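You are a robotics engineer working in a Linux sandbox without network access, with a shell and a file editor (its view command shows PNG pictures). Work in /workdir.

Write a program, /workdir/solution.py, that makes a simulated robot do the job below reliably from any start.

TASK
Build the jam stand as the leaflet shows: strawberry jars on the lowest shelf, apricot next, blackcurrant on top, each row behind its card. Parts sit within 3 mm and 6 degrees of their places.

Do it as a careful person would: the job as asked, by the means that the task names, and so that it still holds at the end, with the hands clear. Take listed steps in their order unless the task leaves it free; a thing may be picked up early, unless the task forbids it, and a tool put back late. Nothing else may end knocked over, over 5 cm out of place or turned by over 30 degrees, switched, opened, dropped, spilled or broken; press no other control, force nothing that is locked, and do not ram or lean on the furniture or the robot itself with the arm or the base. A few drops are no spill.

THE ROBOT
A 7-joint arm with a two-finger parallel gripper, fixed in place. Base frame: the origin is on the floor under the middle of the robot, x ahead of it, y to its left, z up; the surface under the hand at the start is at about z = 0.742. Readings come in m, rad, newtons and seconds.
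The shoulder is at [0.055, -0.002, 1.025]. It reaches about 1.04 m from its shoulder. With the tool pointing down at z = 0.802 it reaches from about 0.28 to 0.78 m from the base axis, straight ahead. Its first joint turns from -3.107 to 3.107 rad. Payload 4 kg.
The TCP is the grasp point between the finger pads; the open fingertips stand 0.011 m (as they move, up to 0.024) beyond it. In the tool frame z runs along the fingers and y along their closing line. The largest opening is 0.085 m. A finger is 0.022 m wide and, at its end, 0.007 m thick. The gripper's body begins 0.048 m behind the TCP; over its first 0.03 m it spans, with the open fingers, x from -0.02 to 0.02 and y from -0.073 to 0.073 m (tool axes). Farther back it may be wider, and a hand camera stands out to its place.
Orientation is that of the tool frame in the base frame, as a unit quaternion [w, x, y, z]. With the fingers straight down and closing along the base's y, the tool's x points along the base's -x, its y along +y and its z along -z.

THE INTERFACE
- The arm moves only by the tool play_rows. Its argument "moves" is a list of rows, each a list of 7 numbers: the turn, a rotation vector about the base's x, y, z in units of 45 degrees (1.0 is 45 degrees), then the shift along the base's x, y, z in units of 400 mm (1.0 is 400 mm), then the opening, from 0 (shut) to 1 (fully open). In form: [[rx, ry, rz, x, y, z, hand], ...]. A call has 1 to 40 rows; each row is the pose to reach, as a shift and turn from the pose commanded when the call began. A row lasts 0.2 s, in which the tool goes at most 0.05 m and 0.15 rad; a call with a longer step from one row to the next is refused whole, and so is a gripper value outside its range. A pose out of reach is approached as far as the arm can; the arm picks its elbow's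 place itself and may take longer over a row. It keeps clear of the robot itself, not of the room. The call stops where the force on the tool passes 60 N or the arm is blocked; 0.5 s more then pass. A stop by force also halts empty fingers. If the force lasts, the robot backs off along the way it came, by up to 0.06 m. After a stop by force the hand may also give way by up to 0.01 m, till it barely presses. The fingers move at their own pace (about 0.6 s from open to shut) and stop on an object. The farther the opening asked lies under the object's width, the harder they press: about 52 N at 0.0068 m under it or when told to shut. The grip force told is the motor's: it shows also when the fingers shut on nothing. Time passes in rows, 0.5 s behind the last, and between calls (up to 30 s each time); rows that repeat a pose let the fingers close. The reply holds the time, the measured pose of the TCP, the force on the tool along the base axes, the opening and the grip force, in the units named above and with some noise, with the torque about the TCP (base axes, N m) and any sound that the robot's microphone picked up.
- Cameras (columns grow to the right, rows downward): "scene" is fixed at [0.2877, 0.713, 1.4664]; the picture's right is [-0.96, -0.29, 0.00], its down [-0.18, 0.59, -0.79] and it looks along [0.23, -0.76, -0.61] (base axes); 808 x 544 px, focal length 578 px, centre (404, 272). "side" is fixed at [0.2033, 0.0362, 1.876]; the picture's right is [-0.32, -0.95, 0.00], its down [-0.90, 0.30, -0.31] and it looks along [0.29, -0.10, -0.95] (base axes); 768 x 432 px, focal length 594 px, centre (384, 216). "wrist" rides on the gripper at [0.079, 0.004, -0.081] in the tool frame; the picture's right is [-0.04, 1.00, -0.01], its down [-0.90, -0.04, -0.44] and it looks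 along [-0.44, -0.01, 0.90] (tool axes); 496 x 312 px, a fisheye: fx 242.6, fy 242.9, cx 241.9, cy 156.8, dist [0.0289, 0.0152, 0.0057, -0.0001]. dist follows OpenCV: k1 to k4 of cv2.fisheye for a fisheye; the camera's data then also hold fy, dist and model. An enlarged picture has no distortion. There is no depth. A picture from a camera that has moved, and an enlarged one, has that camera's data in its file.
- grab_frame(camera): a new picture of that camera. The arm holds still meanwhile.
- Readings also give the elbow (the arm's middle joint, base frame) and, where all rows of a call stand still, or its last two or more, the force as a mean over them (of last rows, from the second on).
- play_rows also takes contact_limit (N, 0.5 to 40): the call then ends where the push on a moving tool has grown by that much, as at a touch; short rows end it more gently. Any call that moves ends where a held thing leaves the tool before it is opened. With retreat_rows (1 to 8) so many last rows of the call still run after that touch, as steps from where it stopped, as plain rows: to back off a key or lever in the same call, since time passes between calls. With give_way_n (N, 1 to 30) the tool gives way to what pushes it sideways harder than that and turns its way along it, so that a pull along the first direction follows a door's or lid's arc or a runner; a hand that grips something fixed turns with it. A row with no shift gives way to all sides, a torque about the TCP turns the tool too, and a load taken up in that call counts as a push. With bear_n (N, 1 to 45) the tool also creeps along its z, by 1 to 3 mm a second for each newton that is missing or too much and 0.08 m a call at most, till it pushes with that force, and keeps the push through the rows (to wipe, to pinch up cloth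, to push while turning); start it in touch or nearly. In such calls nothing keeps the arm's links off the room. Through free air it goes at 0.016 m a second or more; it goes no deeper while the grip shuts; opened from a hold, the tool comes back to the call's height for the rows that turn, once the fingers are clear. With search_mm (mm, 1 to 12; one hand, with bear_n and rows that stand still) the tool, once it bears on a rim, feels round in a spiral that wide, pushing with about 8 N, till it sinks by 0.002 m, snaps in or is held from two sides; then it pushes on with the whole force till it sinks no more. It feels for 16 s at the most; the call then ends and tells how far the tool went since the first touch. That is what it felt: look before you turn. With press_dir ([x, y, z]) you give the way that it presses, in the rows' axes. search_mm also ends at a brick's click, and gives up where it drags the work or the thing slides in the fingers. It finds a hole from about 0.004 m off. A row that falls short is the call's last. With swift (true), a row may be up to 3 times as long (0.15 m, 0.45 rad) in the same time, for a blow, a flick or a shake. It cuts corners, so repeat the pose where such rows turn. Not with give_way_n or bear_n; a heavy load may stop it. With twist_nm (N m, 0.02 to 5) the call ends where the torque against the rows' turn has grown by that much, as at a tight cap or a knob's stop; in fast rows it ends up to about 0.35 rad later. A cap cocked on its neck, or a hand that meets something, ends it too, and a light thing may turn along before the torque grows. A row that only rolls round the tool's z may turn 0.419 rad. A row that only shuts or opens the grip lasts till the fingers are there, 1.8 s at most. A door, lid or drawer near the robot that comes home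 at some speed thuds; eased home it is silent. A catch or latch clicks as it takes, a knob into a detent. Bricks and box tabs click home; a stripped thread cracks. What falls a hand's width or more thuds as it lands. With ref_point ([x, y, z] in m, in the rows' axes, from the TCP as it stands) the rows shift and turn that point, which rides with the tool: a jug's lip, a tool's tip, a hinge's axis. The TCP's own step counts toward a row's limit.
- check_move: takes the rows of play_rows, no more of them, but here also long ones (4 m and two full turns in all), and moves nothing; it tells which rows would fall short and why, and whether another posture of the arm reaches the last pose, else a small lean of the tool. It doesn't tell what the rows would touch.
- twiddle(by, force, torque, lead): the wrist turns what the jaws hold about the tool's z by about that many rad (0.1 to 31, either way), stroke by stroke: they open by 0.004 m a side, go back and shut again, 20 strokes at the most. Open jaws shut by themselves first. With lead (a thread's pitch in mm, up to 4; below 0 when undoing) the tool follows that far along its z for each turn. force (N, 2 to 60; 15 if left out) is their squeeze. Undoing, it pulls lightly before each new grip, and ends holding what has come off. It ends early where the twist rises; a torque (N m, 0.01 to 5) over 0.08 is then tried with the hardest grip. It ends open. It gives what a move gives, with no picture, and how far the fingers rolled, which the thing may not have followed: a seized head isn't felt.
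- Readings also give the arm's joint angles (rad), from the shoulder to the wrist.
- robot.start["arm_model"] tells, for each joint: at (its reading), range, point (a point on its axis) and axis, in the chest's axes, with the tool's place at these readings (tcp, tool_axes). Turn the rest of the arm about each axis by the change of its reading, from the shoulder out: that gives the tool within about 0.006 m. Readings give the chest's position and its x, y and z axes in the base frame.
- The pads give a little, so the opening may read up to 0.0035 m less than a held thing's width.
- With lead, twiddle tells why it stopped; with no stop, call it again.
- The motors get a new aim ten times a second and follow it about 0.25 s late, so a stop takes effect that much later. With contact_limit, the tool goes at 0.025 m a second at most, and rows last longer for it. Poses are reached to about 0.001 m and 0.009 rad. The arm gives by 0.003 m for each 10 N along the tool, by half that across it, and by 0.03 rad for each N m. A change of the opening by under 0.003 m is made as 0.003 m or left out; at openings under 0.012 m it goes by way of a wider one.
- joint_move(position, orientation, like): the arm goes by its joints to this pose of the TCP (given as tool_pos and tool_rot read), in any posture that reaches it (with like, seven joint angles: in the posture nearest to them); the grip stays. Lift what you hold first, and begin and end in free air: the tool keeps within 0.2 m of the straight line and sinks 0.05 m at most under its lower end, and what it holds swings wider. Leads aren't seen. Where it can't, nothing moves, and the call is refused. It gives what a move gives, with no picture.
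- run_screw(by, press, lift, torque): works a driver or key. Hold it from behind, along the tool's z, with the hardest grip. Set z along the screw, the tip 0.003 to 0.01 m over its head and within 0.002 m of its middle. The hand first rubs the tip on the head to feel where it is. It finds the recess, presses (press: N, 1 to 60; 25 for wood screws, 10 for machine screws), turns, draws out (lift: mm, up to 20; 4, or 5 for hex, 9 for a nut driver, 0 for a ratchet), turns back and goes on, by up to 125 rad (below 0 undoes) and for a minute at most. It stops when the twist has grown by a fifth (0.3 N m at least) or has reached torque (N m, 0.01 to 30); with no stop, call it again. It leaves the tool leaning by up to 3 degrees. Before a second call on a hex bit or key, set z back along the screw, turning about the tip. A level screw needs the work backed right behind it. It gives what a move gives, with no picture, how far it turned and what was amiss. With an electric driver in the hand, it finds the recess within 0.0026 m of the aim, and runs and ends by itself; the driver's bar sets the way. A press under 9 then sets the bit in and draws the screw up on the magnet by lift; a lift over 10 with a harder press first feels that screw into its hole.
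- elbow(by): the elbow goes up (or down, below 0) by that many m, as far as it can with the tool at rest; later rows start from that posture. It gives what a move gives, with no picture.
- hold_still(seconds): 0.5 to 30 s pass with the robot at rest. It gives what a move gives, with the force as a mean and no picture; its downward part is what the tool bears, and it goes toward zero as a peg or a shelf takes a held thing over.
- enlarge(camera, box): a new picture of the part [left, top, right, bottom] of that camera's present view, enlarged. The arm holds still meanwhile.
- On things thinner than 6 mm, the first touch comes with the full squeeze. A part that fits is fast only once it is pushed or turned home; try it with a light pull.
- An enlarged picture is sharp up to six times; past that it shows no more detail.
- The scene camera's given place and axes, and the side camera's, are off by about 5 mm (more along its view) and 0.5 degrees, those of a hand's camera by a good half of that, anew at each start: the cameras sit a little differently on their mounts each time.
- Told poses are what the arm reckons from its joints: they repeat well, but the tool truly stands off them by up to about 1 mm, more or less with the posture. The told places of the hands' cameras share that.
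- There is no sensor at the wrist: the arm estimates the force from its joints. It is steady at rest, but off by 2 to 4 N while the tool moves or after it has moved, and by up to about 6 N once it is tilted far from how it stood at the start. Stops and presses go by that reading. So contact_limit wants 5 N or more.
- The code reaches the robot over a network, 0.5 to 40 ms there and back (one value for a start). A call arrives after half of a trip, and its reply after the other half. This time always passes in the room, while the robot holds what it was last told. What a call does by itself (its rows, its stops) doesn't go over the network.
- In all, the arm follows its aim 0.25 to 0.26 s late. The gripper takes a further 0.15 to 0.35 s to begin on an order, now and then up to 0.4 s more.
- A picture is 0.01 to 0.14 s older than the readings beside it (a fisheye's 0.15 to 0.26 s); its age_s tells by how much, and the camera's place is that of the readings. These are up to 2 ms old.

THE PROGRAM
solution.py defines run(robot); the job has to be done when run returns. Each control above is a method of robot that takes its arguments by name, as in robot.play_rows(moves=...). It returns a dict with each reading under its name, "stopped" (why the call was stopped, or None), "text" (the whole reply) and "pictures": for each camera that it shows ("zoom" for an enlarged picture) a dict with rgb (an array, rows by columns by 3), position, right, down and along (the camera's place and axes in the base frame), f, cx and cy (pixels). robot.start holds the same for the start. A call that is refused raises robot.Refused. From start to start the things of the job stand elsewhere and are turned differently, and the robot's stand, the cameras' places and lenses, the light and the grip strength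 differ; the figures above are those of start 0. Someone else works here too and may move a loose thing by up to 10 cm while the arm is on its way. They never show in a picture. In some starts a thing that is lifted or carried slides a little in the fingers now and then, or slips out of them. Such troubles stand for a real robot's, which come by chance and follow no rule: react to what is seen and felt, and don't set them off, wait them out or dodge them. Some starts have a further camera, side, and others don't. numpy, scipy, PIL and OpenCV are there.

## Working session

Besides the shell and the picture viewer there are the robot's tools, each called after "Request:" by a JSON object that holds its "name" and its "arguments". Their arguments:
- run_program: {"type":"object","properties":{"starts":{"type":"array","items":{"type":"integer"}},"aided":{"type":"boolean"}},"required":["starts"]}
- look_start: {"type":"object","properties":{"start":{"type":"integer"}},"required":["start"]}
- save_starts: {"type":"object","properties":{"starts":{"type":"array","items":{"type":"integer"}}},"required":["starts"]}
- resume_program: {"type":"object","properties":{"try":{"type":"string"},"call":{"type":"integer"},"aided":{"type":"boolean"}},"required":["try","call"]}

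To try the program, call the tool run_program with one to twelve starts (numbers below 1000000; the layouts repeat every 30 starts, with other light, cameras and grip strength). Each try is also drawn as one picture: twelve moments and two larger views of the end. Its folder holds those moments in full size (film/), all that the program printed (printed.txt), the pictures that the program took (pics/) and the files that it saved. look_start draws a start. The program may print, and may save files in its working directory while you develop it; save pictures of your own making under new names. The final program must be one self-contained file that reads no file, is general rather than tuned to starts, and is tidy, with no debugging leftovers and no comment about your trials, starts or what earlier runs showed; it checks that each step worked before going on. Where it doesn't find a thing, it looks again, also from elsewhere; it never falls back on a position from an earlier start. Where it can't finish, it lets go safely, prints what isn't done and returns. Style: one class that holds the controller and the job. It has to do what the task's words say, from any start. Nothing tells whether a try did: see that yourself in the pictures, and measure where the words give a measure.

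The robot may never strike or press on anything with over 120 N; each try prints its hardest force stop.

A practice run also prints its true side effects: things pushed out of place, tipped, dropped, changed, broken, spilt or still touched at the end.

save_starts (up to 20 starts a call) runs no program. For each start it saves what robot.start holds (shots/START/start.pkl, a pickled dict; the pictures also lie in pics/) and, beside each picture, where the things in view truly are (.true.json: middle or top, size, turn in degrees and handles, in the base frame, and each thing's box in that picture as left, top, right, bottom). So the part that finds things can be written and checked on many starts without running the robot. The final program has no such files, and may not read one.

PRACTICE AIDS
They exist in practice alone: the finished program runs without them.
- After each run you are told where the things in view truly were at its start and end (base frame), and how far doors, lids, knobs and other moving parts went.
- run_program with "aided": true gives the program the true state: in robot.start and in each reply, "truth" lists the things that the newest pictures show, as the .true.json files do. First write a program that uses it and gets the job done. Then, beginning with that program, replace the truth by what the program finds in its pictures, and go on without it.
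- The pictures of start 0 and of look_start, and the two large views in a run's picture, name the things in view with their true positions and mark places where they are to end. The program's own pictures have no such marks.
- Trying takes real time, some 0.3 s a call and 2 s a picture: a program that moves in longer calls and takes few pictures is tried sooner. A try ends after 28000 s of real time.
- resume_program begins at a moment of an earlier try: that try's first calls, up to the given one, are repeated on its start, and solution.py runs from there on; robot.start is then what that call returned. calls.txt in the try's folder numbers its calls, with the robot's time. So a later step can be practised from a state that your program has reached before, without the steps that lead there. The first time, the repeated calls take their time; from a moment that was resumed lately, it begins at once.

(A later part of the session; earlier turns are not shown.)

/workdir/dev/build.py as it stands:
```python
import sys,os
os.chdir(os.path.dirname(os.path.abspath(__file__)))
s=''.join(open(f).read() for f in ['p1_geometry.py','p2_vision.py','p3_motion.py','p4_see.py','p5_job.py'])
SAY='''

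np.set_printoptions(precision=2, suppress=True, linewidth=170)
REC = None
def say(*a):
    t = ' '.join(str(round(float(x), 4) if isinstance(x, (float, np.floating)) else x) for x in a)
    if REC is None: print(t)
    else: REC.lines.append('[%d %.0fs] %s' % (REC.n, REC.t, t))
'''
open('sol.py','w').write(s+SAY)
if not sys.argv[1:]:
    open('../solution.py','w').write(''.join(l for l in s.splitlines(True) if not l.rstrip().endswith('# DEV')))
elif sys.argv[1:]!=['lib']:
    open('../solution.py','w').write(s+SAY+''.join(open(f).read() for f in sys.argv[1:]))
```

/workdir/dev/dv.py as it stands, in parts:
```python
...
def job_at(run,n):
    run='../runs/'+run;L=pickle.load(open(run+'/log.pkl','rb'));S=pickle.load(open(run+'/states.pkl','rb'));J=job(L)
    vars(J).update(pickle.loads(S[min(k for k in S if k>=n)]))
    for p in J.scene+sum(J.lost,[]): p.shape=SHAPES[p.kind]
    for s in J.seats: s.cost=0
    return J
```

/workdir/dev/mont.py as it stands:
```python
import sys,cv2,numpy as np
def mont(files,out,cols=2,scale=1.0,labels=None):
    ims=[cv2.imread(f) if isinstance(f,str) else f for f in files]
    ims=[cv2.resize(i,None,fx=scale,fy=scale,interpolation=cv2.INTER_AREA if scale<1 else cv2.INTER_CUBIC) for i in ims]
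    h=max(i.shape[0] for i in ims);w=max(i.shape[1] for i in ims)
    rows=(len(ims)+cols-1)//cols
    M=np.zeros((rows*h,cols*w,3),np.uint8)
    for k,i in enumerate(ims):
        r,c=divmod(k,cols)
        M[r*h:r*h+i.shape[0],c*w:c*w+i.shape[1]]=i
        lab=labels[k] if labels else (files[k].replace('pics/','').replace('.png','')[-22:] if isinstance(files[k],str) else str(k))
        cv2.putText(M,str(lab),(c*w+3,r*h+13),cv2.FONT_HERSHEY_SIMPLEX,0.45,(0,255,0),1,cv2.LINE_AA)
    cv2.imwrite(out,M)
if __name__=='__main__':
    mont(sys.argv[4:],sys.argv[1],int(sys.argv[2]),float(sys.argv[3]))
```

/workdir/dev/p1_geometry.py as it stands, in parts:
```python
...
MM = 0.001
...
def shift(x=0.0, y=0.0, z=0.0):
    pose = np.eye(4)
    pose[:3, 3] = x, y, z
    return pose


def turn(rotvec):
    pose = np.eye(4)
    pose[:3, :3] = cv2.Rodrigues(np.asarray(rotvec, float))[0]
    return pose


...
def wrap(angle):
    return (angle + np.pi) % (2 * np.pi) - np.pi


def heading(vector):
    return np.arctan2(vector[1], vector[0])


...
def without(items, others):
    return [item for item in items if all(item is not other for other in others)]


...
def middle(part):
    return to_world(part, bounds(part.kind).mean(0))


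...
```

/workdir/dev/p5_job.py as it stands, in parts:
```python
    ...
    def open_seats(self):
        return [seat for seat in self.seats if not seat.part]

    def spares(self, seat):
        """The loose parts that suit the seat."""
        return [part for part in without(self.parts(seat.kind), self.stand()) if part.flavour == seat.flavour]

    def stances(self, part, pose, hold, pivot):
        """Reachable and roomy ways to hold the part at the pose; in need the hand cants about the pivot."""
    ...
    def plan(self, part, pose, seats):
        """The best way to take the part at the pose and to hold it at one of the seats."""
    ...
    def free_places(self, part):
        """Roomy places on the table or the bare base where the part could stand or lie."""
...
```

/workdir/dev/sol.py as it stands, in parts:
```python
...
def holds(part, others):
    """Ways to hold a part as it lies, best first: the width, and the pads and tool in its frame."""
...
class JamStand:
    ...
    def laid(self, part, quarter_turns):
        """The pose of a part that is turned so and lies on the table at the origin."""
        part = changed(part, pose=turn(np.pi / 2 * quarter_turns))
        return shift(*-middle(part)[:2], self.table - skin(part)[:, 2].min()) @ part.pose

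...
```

```bash
cd /workdir/dev; cat p3_motion.py; cat mc.py
```

```text
# -------------------------------------------------------------------------------- the kit

KIT = {"shelf": 3, "side": 2, "rack": 1, "sign": 1, "jar": 9}
FLAVOURS = ("strawberry", "apricot", "blackcurrant")
ROUND = ("jar", "post")
LEVEL = np.array([5 * MM, 5 * MM, 0, 0, 0, 0.05])
SPINS = [turn(angle * Z) for angle in np.radians(np.arange(0, 360, 15))]
SYMMETRIES = {"side": SPINS[:1], "shelf": SPINS[:1], "jar": SPINS, "card": SPINS[::12],
              "post": SPINS, "sign": SPINS[::12]}
# Quarter turns that lay a part on the faces it may fall on, and on those it may be set down on.
FACES = {"side": [Y, -Y], "shelf": [X, -X, 2 * X], "jar": [X], "card": [X], "post": [X], "sign": [X]}
RESTS = {**FACES, "shelf": [Y, -Y, 2 * X], "card": [X, -X], "sign": [Y, -Y, X]}
# Patches that have the flavour's colour, and patches that are paler than the part's other end.
COLOURED = {"jar": [rod(0, 0, 12, 39.5, 39.6), rod(0, 0, 19.3, 34, 36)],
            "card": [box(-24, 24, -0.5, 0.5, 27.9, 28), box(-24, 24, -1.95, 1.95, 13, 26)]}
PALE = {"jar": [rod(0, 0, 19.8, 8, 10)], "card": [box(-18, 18, -1.95, 1.95, 18, 21)],
        "sign": [rod(x, 0, 3, 41.9, 42) for x in (-70, 70)]}
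# Where the pads may take a part: closing axis, width, place, and how much worse that is.
PINCHES = {
    "side": [(X, 15, (0, 19, 48), 0), (X, 15, (0, 38, 58), 0.6), (X, 15, (0, 0, 48), 1),
             (X, 15, (0, 42, 72), 1.2), (X, 15, (0, 58, 74), 2.5), (Y, 60, (0, 60, 76), 12),
             (Z, 58, (0, -18, 29), 14), (Z, 30, (0, -79, 15), 16)],
    "shelf": [*((Y, 58.2, (x, 0, z), abs(x) / 20 + (z - 15) / 3)
                for x in range(-90, 91, 15) for z in (15, 19)),
              *((Z, 14, (x, 0, 7), 12) for x in (-90, 90))],
    "jar": [(Y, 39.6, (0, 0, 31), 0), (Y, 39.6, (0, 0, 37), 0.7), (Y, 39.6, (0, 0, 16), 3)],
    "card": [*((Y, 3.8, (x, 0, z), abs(abs(x) - 27) / 4 + (z - 27) / 6)
               for x in (-31, -29, -27, -25, 0, 25, 27, 29, 31) for z in (27, 30)),
             (X, 55.8, (0, 0, 23), 30)],
    "post": [(Y, 12, (0, 0, 100), 0), (Y, 12, (0, 0, 132), 0.8), (Y, 12, (0, 0, 150), 1.5)],
    "sign": [*((Y, 21.6, (x, 0, 30), abs(x) / 20) for x in range(-50, 51, 25)),
             *((Z, 42, (x, 0, 21), 12) for x in (-25, 25))],
}
PAD = 12 * MM
# On its way down, a shelf keeps off the next step's riser and a post shows against the bare table.
ASIDE = {"shelf": -6 * MM, "post": 45 * MM}
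# Where to feel for a seat: across the pads, and farther along them, since a part can slide that way.
PROBES = 1.2 * MM * np.array(sorted(itertools.product(range(-2, 3), range(-4, 5)),
                                    key=lambda step: np.hypot(1.9 * step[0], step[1])))


def holds(part, others):
    """Ways to hold a part as it lies, best first: the width, and the pads and tool in its frame."""
    flips = SPINS[:1] if part.kind in ROUND and abs(part.pose[2, 2]) > 0.995 else SPINS[::12]
    options = [(cost + abs(pitch) / 25 + (pitch / 35) ** 2, axis, width, place, pitch, flip)
               for axis, width, place, cost in PINCHES[part.kind] if abs(part.pose[2, :3] @ axis) < 0.8
               for pitch in range(-50, 51, 10) for flip in flips]
    points = skin(part)
    for cost, axis, width, place, pitch, flip in sorted(options, key=lambda option: option[0]):
        axis, width, pads = part.pose[:3, :3] @ axis, width * MM * part.size, np.array(place) * MM * part.size
        tool = (shift(*apply(part.pose, pads)) @ turn((heading(axis) - np.pi / 2) * Z)
                @ turn(np.arcsin(axis[2]) * X) @ flip @ turn(np.radians(pitch) * Y)
                @ DOWN @ shift(z=PAD - fingertip(width)))
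        sunk = max(points[:, 2].min() + 0.5 * MM - hand_points(tool, width)[:, 2].min(), 0)
        # A stray part may lie on others; then the fingertips reach less far down.
        lift = next((lift for lift in np.arange(sunk, PAD * (part.misses > 0), 2 * MM)
                     if clearance(shift(z=lift) @ tool, width, others) > MM), sunk)
        tool = shift(z=lift) @ tool
        if distance(hand(tool, width + 6 * MM), points) > 2 * MM:
            yield SimpleNamespace(cost=cost, width=width, pads=pads, grasp=inverse(part.pose) @ tool,
                                  hidden=part.kind == "card" and apply(inverse(tool), middle(part))[0] < 0)


def upright(pose):
    return pose[2, 2] > 0.995


def hand(tool, opening):
    return SimpleNamespace(kind="hand", shape=hand_shape(opening), pose=tool, size=1)


def hand_points(tool, opening):
    return apply(tool, hand_skin(round(opening, 4)))


@functools.cache
def hand_skin(opening):
    shape = hand_shape(opening)
    return np.r_[block_edges(shape[[0, 1, 5, 6]], 8 * MM), block_edges(shape, 25 * MM)][:, 0]


def clearance(tool, opening, scene, load=None):
    """How near the hand and its load come to the parts, up to 40 mm."""
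    bodies = [(hand(tool, opening), hand_points(tool, opening))] + ([(load, skin(load))] if load else [])
    least = 40 * MM
    for (body, points), part in itertools.product(bodies, scene):
        centre, radius = middle(part), extent(part)
        if distance(body, centre[None]) < radius + least:
            near = points[np.linalg.norm(points - centre, axis=1) < radius + least]
            least = min(least, distance(part, near), distance(body, skin(part)))
    return least


class Trouble(Exception):
    """A step did not work."""


class JamStand:
    """The controller and the job."""

    ROUNDS = 14

    def __init__(self, robot):
        self.robot = robot
        self.read(robot.start)
        self.aim = self.tool.copy()
        self.grip = FULL_OPENING
        arm = robot.start["arm_model"]
        points = np.array([*arm["point"], arm["tcp"]]) + robot.start["chest position"]
        self.shoulder = np.r_[points[0, :2], points[1, 2]]
        self.links = np.linalg.norm(np.diff(points[1::2], axis=0), axis=1)
        self.table, self.size = 0.742, 1.0
        self.mount, self.brackets = np.eye(4), []
        self.scene, self.lost, self.seats, self.spots, self.backdrop = [], [], [], [], []
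        self.load = None

    # ------------------------------------------------------------------------- the arm

    def read(self, reply):
        w, x, y, z = reply["tool_rot"]
        self.tool = motion(np.r_[reply["tool_pos"], Rotation.from_quat([x, y, z, w]).as_rotvec()])
        self.opening = reply["grip_width"]
        self.joints = np.array(reply["joint angles"])
        self.force = np.array(reply["contact_force"])
        self.stopped = reply["stopped"]

    def play(self, poses, **options):
        """Runs through the poses, one row each. True if nothing stopped the arm."""
        for first in range(0, len(poses), 40):
            batch = poses[first:first + 40]
            steps = [difference(self.aim, pose) for pose in batch]
            rows = [np.r_[s[3:] / (np.pi / 4), s[:3] / 0.4, self.grip / FULL_OPENING].tolist()
                    for s in steps]
            self.read(self.robot.play_rows(moves=rows, **options))
            if self.stopped or not self.is_at(batch[-1], 4 * MM):
                say('  stop', (self.stopped or '')[:60], difference(batch[-1], self.tool) * 1000)  # DEV
                way = self.line(batch, 0.2 * MM) if "row's line" in (self.stopped or "") else [self.tool]
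                self.aim = min(way, key=lambda pose: np.linalg.norm((pose - self.tool)[:3, 3]))
                return False
            self.aim = batch[-1]
        return True

    def is_at(self, pose, tolerance):
        return abs(difference(pose, self.tool) * np.repeat([1, 0.1], 3)).max() < tolerance

    def line(self, poses, pace):
        """Rows that lead straight through the poses, by about pace each."""
        rows = []
        for start, end in itertools.pairwise([self.aim, *poses]):
            step = difference(start, end)
            count = int(max(np.linalg.norm(step[:3]) / pace, np.linalg.norm(step[3:]) / 0.1)) + 1
            rows += [nudged(start, step * (k + 1) / count) for k in range(count)]
        return rows

    def slide(self, *poses):
        return self.play(self.line(poses, 14 * MM))

    def creep(self, *poses, pace=5 * MM):
        """Goes slowly through the poses. False if the tool touched something."""
        return self.play(self.line(poses, pace), contact_limit=7)

        self.grip = float(np.clip(opening, 0, FULL_OPENING))
        self.play([self.aim])

    def settle(self):
        self.read(self.robot.hold_still(seconds=0.5))

    def trim(self, pose, point):
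        """Takes out the tool's error at a point, as far as the arm's 1 mm and half-degree steps can."""
        lever, steps = apply(inverse(pose), point), np.repeat([MM, np.radians(0.5)], 3)
        for _ in range(2):
            self.settle()
            error = difference(np.eye(4), inverse(self.tool) @ pose)
            spin = np.fix(error / steps + 0.35 * np.sign(error))[3:] * steps[3:]
            move = (error[:3] + np.cross(error[3:] - spin, lever)) / MM
            say('  trim', error / steps, move)  # DEV
            if abs(move * [1, 1, 0.5]).max() < 0.65 and not spin.any():
                break
            self.creep(self.aim @ motion(np.r_[np.rint(move) * MM, spin]))

    def posture(self, pose):
        """The arm at this pose with its elbow up: stretch, wrist bend and roll."""
        upper, fore, hand = self.links
        wrist = pose[:3, 3] - hand * pose[:3, 2] - self.shoulder
        stretch = np.linalg.norm(wrist)
        dip = np.arccos(np.clip((fore ** 2 + stretch ** 2 - upper ** 2) / (2 * fore * stretch), -1, 1))
        hinge = unit(np.cross(Z, wrist))
        bend = swing(turn(hinge * dip)[:3, :3] @ unit(wrist), pose[:3, 2])
        return SimpleNamespace(stretch=stretch, radius=np.hypot(*wrist[:2]), bend=np.linalg.norm(bend),
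                               droop=bend @ hinge, roll=np.arctan2(bend @ pose[:3, 0], -bend @ pose[:3, 1]))

    def strain(self, pose):
        """0 for an easy pose, 1 at the end of the arm's reach."""
        arm = self.posture(pose)
        return max(0, (arm.stretch - 0.69) / 0.04, (0.27 - arm.stretch) / 0.025, (0.2 - arm.radius) / 0.04,
                   (arm.bend - 1.75) / 0.2, (0.45 - arm.bend) / 0.25, (0.3 - arm.droop) / 0.25,
                   (abs(arm.roll) - 2.45) / 0.35)

    def polar(self, pose):
        """A pose as bearing, radius, height, two leans and roll about the robot's column."""
        offset = pose[:3, 3] - self.shoulder
        facing = turn(-heading(offset) * Z) @ pose
        lean = swing(-Z, facing[:3, 2])
        roll = heading((turn(-lean) @ facing)[:3, 0])
        joint = self.posture(pose).roll
        return np.r_[heading(offset), np.hypot(*offset[:2]), pose[2, 3], lean[:2],
                     joint + wrap(roll - joint)]

    def from_polar(self, bearing, radius, height, lean_x=0.0, lean_y=0.0, roll=0.0):
        return (shift(*self.shoulder[:2], height) @ turn(bearing * Z) @ shift(radius)
                @ turn([lean_x, lean_y, 0]) @ turn((roll + np.pi) * Z) @ DOWN)

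    def arc(self, stations):
        """Rows through polar stations, eased in and out."""
        dense = np.vstack([np.linspace(a, b, 12) for a, b in itertools.pairwise(stations)])
        poses = [self.from_polar(*station) for station in dense]
        steps = np.array([difference(a, b) for a, b in itertools.pairwise(poses)])
        cost = np.maximum(np.linalg.norm(steps[:, :3], axis=1) / 0.044,
                          np.linalg.norm(steps[:, 3:], axis=1) / 0.135)
        along = np.r_[0, np.cumsum(cost + 1e-9)]
        speed = np.r_[0.5, np.ones(int(along[-1])), 0.5, 0.15]
        marks = np.cumsum(speed) / speed.sum() * along[-1]
        return [self.from_polar(*(np.interp(mark, along, column) for column in dense.T))
                for mark in marks]

    def raised(self, station, height):
        """The station at least that high, drawn in as far as the arm's reach asks."""
        station = np.r_[station[:2], max(station[2], height), station[3:]]
        while self.posture(self.from_polar(*station)).stretch > 0.731 and station[1] > 0.3:
            station[1] -= 3 * MM
        return station

    def above(self, pose, height):
        return self.from_polar(*self.raised(self.polar(pose), pose[2, 3] + height))

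    def room(self, pose):
        """How near the hand at this pose, with what it holds, comes to anything."""
        if not self.load:
            return clearance(pose, self.grip, self.scene)
        part = self.load.part
        return clearance(pose, self.load.hold.width, without(self.scene, [part]),
                         changed(part, pose=pose @ self.load.held))

    def route(self, pose):
        """The lowest way to the pose that keeps the hand and its load well clear of everything."""
        start, end = self.polar(self.aim), self.polar(pose)
        wanted = min(30 * MM, self.room(self.aim) - MM, self.room(pose) - MM)
        options = []
        for height in min(start[2], end[2]) + np.arange(0, 0.34, 0.02):
            rows = self.arc([start, self.raised(start, height), self.raised(end, height), end])
            spare = np.inf
            for row in rows:
                away = min(np.linalg.norm(difference(row, stop) * [1, 1, 0, 0.1, 0.1, 0.1])
                           for stop in (self.aim, pose))
                spare = min(spare, self.room(row) - min(30 * MM, wanted + away / 2))
                if spare < -25 * MM:
                    break
            if spare >= 0:
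                return rows
            options.append((spare + height / 100, rows))
        return max(options, key=lambda option: option[0])[1]

    def travel(self, pose):
        for attempt in range(2):
            if self.joints[5] < 0 and not self.load:
                self.unwind()
            if attempt or abs(self.joints[2]) > 0.8:
                self.read(self.robot.elbow(by=0.4))
            arrived = self.play(self.route(pose))
            self.check_load()
            if arrived:
                return
            self.slide(self.above(self.tool, 40 * MM))
        raise Trouble("the arm could not get through")

    def unwind(self):
        """Takes a wrist that has folded over back to its usual posture, high above the table."""
        bearing = self.polar(self.tool)[0]
        self.slide(self.above(self.tool, max(self.table + 0.35 - self.tool[2, 3], 0)))
        pose = self.from_polar(bearing, 0.45, self.table + 0.45)
        self.read(self.robot.joint_move(
            position=pose[:3, 3].tolist(), like=[-bearing, 0.2, 0, 1.2, 0, 1.7, 0],
            orientation=np.roll(Rotation.from_matrix(pose[:3, :3]).as_quat(), 1).tolist()))
        self.aim = self.tool

    def check_load(self):
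        if self.load and not -3 * MM < self.opening - self.load.hold.width < 3 * MM:
            raise Trouble(f"the {self.load.part.kind} is not in the hand as it should be")
# Monte Carlo: lay a part down near its origin and let the planner try to seat it
from dv import *
import re
sol.say=lambda *a:None
rng=np.random.default_rng(int(sys.argv[1]))
for kind in sys.argv[2:]:
    res=[];t0=time.time()
    for run in ['011_start0','011_start1','012_start2','013_start3','013_start4','013_start5','013_start6','013_start7','012_start8','013_start9']:
        ns=[int(l.split()[0][1:]) for l in open(f'../runs/{run}/trace.txt') if f'] {kind} ' in l and ' seat cost' in l]
        for rep in range(2):
            J=job_at(run,ns[rng.integers(len(ns))]+1);seat=J.open_seats()[0];p=J.spares(seat)[0];p.misses=1;others=without(J.scene,[p]);c=middle(p)
            while 1:
                q=c[:2]+rng.normal(size=2)*.06;p.pose=shift(*q)@turn(rng.uniform(0,7)*Z)@J.laid(p,FACES[kind][rng.integers(len(FACES[kind]))])
                if min(min(distance(o,skin(p)),distance(p,skin(o))) for o in others)>MM and np.hypot(*(q-J.shoulder[:2]))>.25: break
            if kind in ROUND: p.pose=p.pose@turn(heading(p.pose[2])*Z)
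            st='';r=np.hypot(*(q-J.shoulder[:2]));gap=min(distance(o,skin(p)) for o in others)
            for k in range(7):
                try: pl=J.choose()
                except Trouble: st+='X(r%.2f g%d)'%(r,gap*1000);break
                pl.part.pose=J.goal(pl.seat);pl.seat.part=pl.part
                if pl.part is not p: st+='o'
                elif pl.seat.supports: st+='S';break
                else: st+='u' if upright(p.pose) else 'l'
            res.append(st)
    print(kind,'%.0fs'%(time.time()-t0),*res,flush=True)
```

```bash
cd /workdir/dev; cat p4_see.py; cat dv.py; cat st.py
```

```text
    # ------------------------------------------------------------------------- looking

    def look(self):
        """A picture from the hand at rest; the camera's told place also steadies the tool's pose."""
        self.settle()
        view = new_view(self.robot.enlarge(camera="wrist", box=[92, 0, 404, 312])["pictures"]["zoom"])
        self.brackets.append(difference(np.eye(4), inverse(self.tool) @ view.told))
        self.tool = view.told @ inverse(motion(np.mean(self.brackets, axis=0)))
        if not self.is_at(self.aim, 1.5 * MM):
            self.aim = self.tool
        view.pose = view.told @ self.mount
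        mask_hand(view, self.tool, self.opening)
        return view

    def look_at(self, part, pose):
        """A picture from just over a grasp of the part. A card shows better from the side."""
        if part.kind == "card":
            inward = pose[:3, 1] * np.copysign(1, pose[:3, 1] @ (self.shoulder - pose[:3, 3]))
            offset = middle(part) - pose[:3, 3] + 55 * MM * inward - 30 * MM * pose[:3, 0]
            pose = shift(*offset[:2]) @ pose
        self.grip = FULL_OPENING
        lift = skin(part)[:, 2].max() + 30 * MM - pose[2, 3]
        while lift < 0.2 and self.room(self.above(pose, lift)) < 12 * MM:
            lift += 10 * MM
        self.travel(self.above(pose, lift))
        return self.look()

    def close_ups(self, part):
        """Two pictures of a part from near by, with the camera on either side of it."""
        views, self.grip = [], FULL_OPENING
        for roll in np.array([1.3, -1.3]) * np.copysign(1, self.polar(self.aim)[5]):
            for far, lean in itertools.product(np.arange(0.09, 0.4, 0.03), (0, -0.3, 0.3, -0.6, -0.9)):
                pose = self.from_polar(heading(middle(part) - self.shoulder), 0, 0, 0, lean, roll)
                pose = shift(*middle(part) - apply(pose, np.array([0.02, 0, far + extent(part)]))) @ pose
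                if self.strain(pose) < 0.8 and self.room(pose) > 30 * MM:
                    self.travel(pose)
                    break
            views.append(self.look())
        return views

    def tour(self):
        """Pictures of the whole table: outward from an inner ring, then back along an outer one."""
        camera = self.robot.start["pictures"]["scene"]
        eye, along = np.array(camera["position"]), np.array(camera["along"])
        bearing = heading(eye + along * (self.table - eye[2]) / along[2] - self.shoulder)
        here = self.polar(self.aim)
        way, roll = np.copysign(1, bearing - here[0]), np.copysign(2.6, here[5])
        inner = [(bearing + way * angle, 0.38, 1.08, 0, lean, roll)
                 for angle, lean in ((-0.75, 0), (-0.25, 0.3), (0.25, 0.3), (0.75, 0))]
        outer = [(bearing + way * angle, 0.62, 1.08, 0, -0.4, -way * angle / 2)
                 for angle in (0.7, 0.23, -0.23, -0.7)]
        views, self.grip = [], FULL_OPENING
        for station in inner + outer:
            self.travel(self.from_polar(*station))
            views.append(self.look())
        return views

    def patterns(self, kind):
        """Ways for a thing to stand on the table at the origin; the rack comes with its contents."""
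        top = shift(z=self.table)
        if kind == "leaflet":
            leaning = top @ shift(z=6 * MM) @ turn(-np.pi / 6 * X)
            return [[new_part("easel", top, size), new_part(kind, leaning, size)]
                    for size in (0.92, 0.96, 1.0, 1.04, 1.08)]
        return [[new_part(kind, top, self.size)]
                + [new_part(name, top @ shift(*np.array(at) * MM * self.size), self.size)
                   for name, at in IN_RACK if kind == "rack"]]

    def laid(self, part, quarter_turns):
        """The pose of a part that is turned so and lies on the table at the origin."""
        part = changed(part, pose=turn(np.pi / 2 * quarter_turns))
        return shift(*-middle(part)[:2], self.table - skin(part)[:, 2].min()) @ part.pose

    def guesses(self, patterns, chart):
        """Copies of the patterns at free places of the chart, the likeliest first."""
        peaks = [(score, move, pattern) for pattern in patterns for score, move in scan(pattern, chart, 60)]
        for _, move, pattern in sorted(peaks, key=lambda peak: -peak[0]):
            if pattern[0].kind == "easel" and move[:3, 1] @ (move[:3, 3] - self.shoulder) < 0:
                move = move @ HALF_TURN
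            group = [changed(part, pose=move @ part.pose) for part in pattern]
            if not overlap(group, self.scene):
                yield group

    def find(self, patterns, views, count=1):
        """Adds copies of the patterns to the scene where they fit best, and gives them."""
        chart, found, chosen = new_chart([unexplained(view, self.scene) for view in views]), [], []
        for group in itertools.islice(self.guesses(patterns, chart), count + 2 + 2 * len(patterns)):
            for reach in (50 * MM, 7 * MM) if group[0].kind == "easel" else (7 * MM,):
                align(group, chart.views, self.scene, level_frame(group[0]), reach, 0.06)
            refine(group, views, self.scene, level_frame(group[0]), LEVEL)
            found.append((agreement(group, views, self.scene), group))
        for score, group in sorted(found, key=lambda entry: -entry[0]):
            if len(chosen) < count and score > 0.55 and not overlap(group, self.scene):
                chosen.append(group)
                self.scene += group
        say('find', patterns[0][0].kind, len(chosen), np.sort([f[0] for f in found])[::-1])  # DEV
        return chosen

    def search(self, part, views, reach):
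        """Ways in which the part may now lie round its last place, the likeliest first."""
        views = [unexplained(view, self.scene) for view in views]
        chart, found = new_chart(views, middle(part), reach), []
        poses = [part.pose, *(self.goal(seat) for seat in self.open_seats()[:3] if seat.kind == part.kind
                              and all(support.part for support in seat.supports))]
        for heights, count in (([0], 5), (np.arange(12, 121, 12) * MM, 9)):
            patterns = [[changed(part, pose=shift(z=height) @ self.laid(part, face))]
                        for face in [0 * X, *FACES[part.kind]] for height in heights]
            poses += [group[0].pose for group in itertools.islice(self.guesses(patterns, chart), count)]
        for pose in poses:
            level, loose = changed(part, pose=pose), changed(part, pose=pose)
            level.pose, = track([level], views, self.scene, level_frame(level), LEVEL)[1]
            tumble(loose, views, self.scene)
            for guess, handicap in ((level, 0), (loose, 0.06)):
                self.orient(guess, views)
                # Edges that were there from the start, or that any place would show, prove nothing.
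                chance = max(agreement([guess], self.backdrop, []) + 0.15, 0.33) + handicap
                proof = (matches([guess], views, self.scene) - chance).sum()
                if proof > 0 and self.can_rest(guess):
                    found.append((proof, guess))
        found.sort(key=lambda entry: -entry[0])
        say('search', part.kind, len(views), *[(round(agreement([g], views, self.scene), 2), round(s), (middle(g) * 1000).round().tolist(), g.pose[2, :3].round(2).tolist()) for s, g in found[:2]])  # DEV
        return [guess for _, guess in found]

    def can_rest(self, part):
        """Whether the part would lie on the table or on other parts, and not in them."""
        height = skin(part)[:, 2].min() - self.table
        others = without(self.scene, self.parts("leaflet"))
        borne = height < 4 * MM or any(distance(other, skin(part)) < 5 * MM for other in others)
        return borne and height > -4 * MM and not overlap([part], self.scene)

    def find_again(self, part, views):
        """Looks for a part from afar, and then closely at the likeliest places. True if it is found."""
        tried = []
        for guess in self.search(part, views, min(0.15 + 0.15 * part.misses, 0.7)):
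            if len(tried) < 3 and all(distance(old, skin(guess)) > 0 for old in tried):
                tried.append(guess)
                near = self.close_ups(guess)
                for found in self.search(guess, near, extent(part) + 40 * MM)[:1]:
                    if agreement([found], near, self.scene) > 0.48:
                        self.name_flavour(part, self.hue_of(found, near))
                        part.pose = found.pose
                        self.scene.append(part)
                        return True
        return False

    def name_flavour(self, part, seen):
        """Of the lost parts of its kind, a found one is that with the nearest hue."""
        twin = min((other for other, *_ in self.lost if other.kind == part.kind),
                   key=lambda other: abs((other.hue or seen) - seen))
        twin.hue, part.hue = part.hue, twin.hue or seen

    def hue_of(self, part, views):
        return part.kind in COLOURED and hue(colour(part, COLOURED[part.kind], views, self.scene))

    def orient(self, part, views):
        """Settles what edges leave open: which end is a part's top, and the spin of a round one."""
        flipped = changed(part, pose=part.pose @ shift(z=bounds(part.kind)[1, 2] * part.size) @ DOWN)
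        if part.kind in PALE:
            part.pose = max(part, flipped,
                            key=lambda guess: colour(guess, PALE[part.kind], views, self.scene).min()).pose
        elif part.kind == "post" and part.pose[:3, 2] @ (self.shoulder + Z - middle(part)) < 0:
            part.pose = flipped.pose
        if part.kind in ROUND:
            part.pose = part.pose @ turn(heading(part.pose[2]) * Z)

    def adjust(self, groups, views):
        self.mount = calibrate(groups, views)
        self.table, self.size = groups[0][0].pose[2, 3], groups[0][0].size
        say('adjust', len(views), self.table, self.size, difference(np.eye(4), self.mount) * 1000)  # DEV

    def find_base(self, views):
        """Finds the base, and with it the kit's size, the table's height and the camera's mount."""
        patterns = [[new_part("base", shift(z=self.table), size)] for size in (0.91, 0.96, 1.01, 1.06, 1.11)]
        (base,), good = next(self.guesses(patterns, new_chart(views))), []
        for view in views:
            ray = middle(base) - view.pose[:3, 3]
            guesses = [changed(base, pose=shift(*ray * k / 50) @ base.pose) for k in range(-4, 5)]
            for guess in guesses:
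                align([guess], [view], [], level_frame(guess), 16 * MM, 0.05)
            best = max(guesses, key=lambda guess: agreement([guess], [view], []))
            refine([best], [view], [], level_frame(best), [5 * MM] * 3 + [0.01] * 3)
            say('  base view', agreement([best], [view], []), len(seen_edges(view, [best], [])[0]), difference(base.pose, best.pose) * 1000)  # DEV
            if agreement([best], [view], []) > 0.6 and len(seen_edges(view, [best], [])[0]) > 150:
                view.pose = base.pose @ inverse(best.pose) @ view.pose
                good.append(view)
        if len(good) < 2:
            raise Trouble("the base was not found")
        self.adjust([[base]], good)
        for view in without(views, good):
            view.pose = view.told @ self.mount
        return base

    def parts(self, kind):
        return [part for part in self.scene if part.kind == kind]

    def register(self, view):
        """Corrects a fixed camera's place by the known parts."""
        copies = [changed(part) for part in self.scene]
        align(copies, [view], [], level_frame(copies[0]), 36 * MM, 0.03)
        for _ in range(2):
            refine(copies, [view], [], view.pose, [8 * MM] * 3 + [0.01] * 3)
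        view.pose = self.scene[0].pose @ inverse(copies[0].pose) @ view.pose
        say('scene camera', agreement(self.scene, [view], []), difference(view.told, view.pose) * 1000)  # DEV
        return view

    def discover(self, views):
        """Finds every part of the kit, the rack and the leaflet for the first time."""
        self.scene = [self.find_base(views)]
        groups = [self.scene[:1]]
        for kind, count in KIT.items():
            groups += self.find(self.patterns(kind), views, count)
            if kind in ("shelf", "jar"):
                self.adjust(groups, views)
        overview = self.register(new_view(self.robot.start["pictures"]["scene"]))
        self.spots = [shift(*(middle(a) + middle(b))[:2] / 2) @ turn(heading(a.pose[:3, 0]) * Z)
                      for (a, *_), (b, *_) in itertools.product(groups, repeat=2)]
        self.find(self.patterns("leaflet"), [*views, overview])
        for kind, count in KIT.items():
            self.lost += [[changed(part, pose=self.spots[0] @ part.pose, misses=5)
                           for part in self.patterns(kind)[0]] for _ in range(count - len(self.parts(kind)))]
        self.backdrop = [unexplained(view, self.scene) for view in views if not self.lost]
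        self.lay_out_seats()

    def confirm(self, views):
        """Checks that everything is still in its place; what is not counts as lost."""
        stand, racked = self.stand(), self.parts("rack")
        racked += [part for part in without(self.scene, racked)
                   if racked and upright(part.pose) and distance(racked[0], part.pose[None, :3, 3]) < 0]
        for group in (stand, racked):
            if group and self.locate(group, views) < 0.45:
                self.scene = without(self.scene, group)
                if not self.follow(group, views):
                    self.scene += group
        for seat in self.seats[:0:-1]:
            if seat.part and not any(other.part and support is seat
                                     for other in self.seats for support in other.supports):
                pose = seat.part.pose
                if self.is_seated(seat.part, seat, views):
                    seat.part.pose = pose
                elif not self.is_seated(seat.part, seat, self.close_ups(seat.part)):
                    seat.part = None
        for part in without(self.scene, self.stand()):
            if (part.kind in FACES and self.locate([part], views) < 0.6
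                    and self.locate([part], self.close_ups(part)) < 0.55):
                self.lost.append([part])
        self.scene = without(self.scene, sum(self.lost, []))

    def follow(self, group, views):
        """Looks for parts that have been moved over the table together. True if they are found."""
        back = shift(*-middle(group[0])[:2])
        for copies in self.find([[changed(part, pose=back @ part.pose) for part in group]], views):
            move_parts(group, copies[0].pose @ inverse(group[0].pose))
            self.scene = without(self.scene, copies) + group
            return True
        return False

    def survey(self, views):
        """Brings what is known of every part up to date."""
        if self.seats:
            self.confirm(views)
        else:
            self.discover(views)
        for group in sorted(self.lost, key=lambda group: -extent(group[0])):
            group[0].misses += 1
            if self.follow(group, views) if group[1:] else self.find_again(group[0], views):
                self.lost = without(self.lost, [group])
        if self.lost:
            raise Trouble(f"a {self.lost[0][0].kind} was not found")
        for part in self.scene:
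            part.hue = part.hue or self.hue_of(part, views)
        for kind in COLOURED:
            parts = sorted(self.parts(kind), key=lambda part: part.hue)
            say(kind, 'hues', np.array([part.hue for part in parts]))  # DEV
            for rank, part in enumerate(parts):
                part.flavour = FLAVOURS[3 * rank // len(parts) - 1]
        for seat in self.open_seats():
            if all(support.part for support in seat.supports):
                seat.part = next((part for part in self.spares(seat) if self.sits(part, seat)), None)

    def locate(self, parts, views):
        """Fits parts that stand together to the views, if they are about there. Gives the agreement."""
        score, poses = track(parts, views, self.scene, level_frame(parts[0]), LEVEL)
        say('  locate', parts[0].kind, len(parts), round(score, 2), difference(parts[0].pose, poses[0])[[0, 1, 5]] * 1000)  # DEV
        if score > 0.4:
            for part, pose in zip(parts, poses):
                step = difference(part.pose, pose)
                if part.kind in ROUND:
                    step[3:] = swing(part.pose[:3, 2], pose[:3, 2])
                part.pose = nudged(part.pose, step)
        return score

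    def is_seated(self, part, seat, views):
        part.pose = self.goal(seat)
        return self.locate([part], views) > 0.45 and self.sits(part, seat)

    def gauge(self, view, sag):
        """Measures whether the load has slid between the pads; a touch may have told how far down."""
        part, felt = self.load.part, sag is not None
        part.pose = shift(z=-(sag or 0)) @ self.tool @ self.load.held
        views = [changed(view, free=inside(view.rgb))]
        fingers = changed(hand(self.tool, 0), shape=hand_shape(self.opening)[:-3])
        scene = [fingers, *without(self.scene, [part])]
        pads = shift(*apply(self.tool, PAD * Z)) @ turn(heading(self.tool[:3, 1]) * Z)
        still = changed(part)
        refine([still], views, scene, pads, [0.4 * MM] * 3 + [0.005] * 3)
        best = max(agreement([still], views, scene) + (0.005 if felt else 0.05), 0.5)
        was, rest = part.pose, agreement([still], views, scene)  # DEV
        for reach in (0.3, 1):
            slid = changed(still)
            steps = itertools.product([0], range(-3, 4), [0] if felt else range(-8, 3), range(-80, 81, 16), [0], [0])
            try_steps([slid], views, scene, pads, np.array(list(steps)) * reach * MM, 1.2 * MM)
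            refine([slid], views, scene, pads, [0.2 * MM, MM, (0.5 if felt else 2) * MM, 0.025, 0.004, 0.004])
            score = agreement([slid], views, scene) - 0.01 * reach
            if score > best:
                best, part.pose = score, slid.pose
        say('  gauge', round(rest, 2), round(best if part.pose is not was else rest, 2), difference(self.load.held, inverse(self.tool) @ part.pose) * 1000)  # DEV
        self.load.held = inverse(self.tool) @ part.pose
from sol import *
import sol,pickle,glob,json,time,sys
from mont import mont
np.set_printoptions(precision=3,suppress=True,linewidth=170)
def tool_of(r):
    w,x,y,z=r['tool_rot'];return motion(np.r_[r['tool_pos'],Rotation.from_quat([x,y,z,w]).as_rotvec()])
def load(run,cams=('zoom',),only=None):
    L=pickle.load(open(run+'/log.pkl','rb'));V=[];F={c:iter(sorted(glob.glob(f'{run}/pics/*_{c}.png'),key=lambda f:int(f.split('/')[-1].split('_')[0]))) for c in cams}
    for i,(n,kw,r) in enumerate(L):
        if 'tool_pos' in r: last=r
        for c,p in r['pictures'].items():
            if c in cams: f=next(F[c])
            if c in cams and (only is None or i in only):
                p=dict(p,rgb=cv2.imread(f)[:,:,::-1]);v=new_view(p);v.tool=tool_of(last);v.opening=last['grip_width'];v.n=i
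                if kw.get('camera')=='wrist': mask_hand(v,v.tool,v.opening)
                V.append(v)
    for c,p in L[0][2]['pictures'].items():
        f=glob.glob(f'{run}/pics/000_{c}.png')
        if f: p['rgb']=cv2.imread(f[0])[:,:,::-1]
    return V,L
KIND={'jam stand base':'base','stepped side':'side','sign post':'post','jar shelf':'shelf','flavour card':'card'}
def truth(s):
    T=json.load(open(f'../shots/{s%30}/pics/000_scene.true.json'))['things'];sc=[t for t in T if 'base' in t['name']][0]['size'][0]/.25
    return [new_part(KIND.get(t['name'],'jar'),shift(*t['centre'][:2],t['foot_top_z'][0])@turn(np.radians(t['yaw'])*Z),sc) for t in T]
def draw(v,parts,scene=None,k=1.5):
    im=v.rgb[:,:,::-1].copy();im[v.free==0]=im[v.free==0]//2+np.uint8([60,0,0]);im=cv2.resize(im,None,fx=k,fy=k,interpolation=cv2.INTER_CUBIC)
    P,D=seen_edges(v,parts,scene or parts);m=edge_match(v,P,D,MM)
    for q,mm in zip(project(v,P),m): cv2.circle(im,tuple(int(a) for a in((q+.5)*k-.5)*8),7,(0,255,0) if mm>.5 else (0,0,255),-1,cv2.LINE_AA,3)
    return im
def job(L): return JamStand(SimpleNamespace(start=L[0][2]))
def job_at(run,n):
    run='../runs/'+run;L=pickle.load(open(run+'/log.pkl','rb'));S=pickle.load(open(run+'/states.pkl','rb'));J=job(L)
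    vars(J).update(pickle.loads(S[min(k for k in S if k>=n)]))
    for p in J.scene+sum(J.lost,[]): p.shape=SHAPES[p.kind]
    for s in J.seats: s.cost=0
    return J
# offline search: st.py run:call:kind:nviews ...
from dv import *
for a in sys.argv[1:]:
    run,n,kind,k=a.split(':');n=int(n);S=pickle.load(open(f'../runs/{run}/states.pkl','rb'));ks=sorted(S)
    J=job_at(run,n);J0=job_at(run,25);V,L=load('../runs/'+run,only=ks[:8]+[q for q in ks if q<=n][-int(k):])
    for v in V: v.pose=v.told@J.mount
    J.backdrop=[unexplained(v,J0.scene) for v in V[:8]];V=V[8:]
    if not J.lost:
        J.lost=[[p] for p in without(J.parts(kind),J.stand()) if agreement([p],V,J.scene)<.5];J.scene=without(J.scene,sum(J.lost,[]))
    for g in J.lost:
        if g[0].kind==kind:
            t=time.time();sol.say=lambda *x:print(a,str(x[3:]).replace('np.float64','').replace('.0,',',').replace('.0]',']'));J.search(g[0],V,.3)
```

```bash
cd /workdir/dev; export OMP_NUM_THREADS=1 OPENBLAS_NUM_THREADS=1; pkill -f mc.py; python3 build.py lib; cat > dj.py <<'E'
from dv import *
sol.say=print
rng=np.random.default_rng(1)
run='013_start3'
ns=[int(l.split()[0][1:]) for l in open(f'../runs/{run}/trace.txt') if f'] jar ' in l and ' seat cost' in l]
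for yaw in range(0,360,30):
    J=job_at(run,ns[-1]+1);seat=J.open_seats()[0];p=J.spares(seat)[0];p.misses=1;c=middle(p)
    b=heading(c-J.shoulder)
    p.pose=shift(*c[:2])@turn((b+np.radians(yaw))*Z)@J.laid(p,X);p.pose=p.pose@turn(heading(p.pose[2])*Z)
    H=list(holds(p,without(J.scene,[p])))
    here=SimpleNamespace(supports=[],pose=shift(z=5*MM)@p.pose,depth=0,cost=0)
    print(yaw,'r%.2f'%np.hypot(*(c-J.shoulder)[:2]),'axis',round(np.degrees(wrap(heading(p.pose[:3,2])-b))),len(H),sum(bool(J.stances(p,p.pose,h,h.pads)) for h in H),J.plan(p,p.pose,[here]).cost,J.plan(p,p.pose,[seat]).cost,len(J.free_places(p)))
E
time python3 dj.py
```

```text
0 r0.49 axis -90 66 38 0.04759074522204533 4.164325302375911 64
30 r0.49 axis -60 66 41 0.014046815423786923 4.073246274566126 64
60 r0.49 axis -30 66 31 0.2728182554996237 4.054829524575641 64
90 r0.49 axis 0 66 9 3.506199562366314 inf 64
120 r0.49 axis 30 66 2 7.674960378176349 inf 64
150 r0.49 axis 60 66 22 1.0845846828111674 inf 64
180 r0.49 axis 90 66 33 1.2148759876359332 inf 64
210 r0.49 axis 120 66 38 0.2291484773088209 inf 64
240 r0.49 axis 150 66 20 1.4495864869099586 inf 64
270 r0.49 axis -180 66 3 8.16584625324351 inf 64
300 r0.49 axis -150 66 10 0.7084255953298702 inf 64
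330 r0.49 axis -120 66 36 0.125303327554226 4.492385455520429 64
real	1m31.611s
user	1m31.526s
sys	0m0.064s
```

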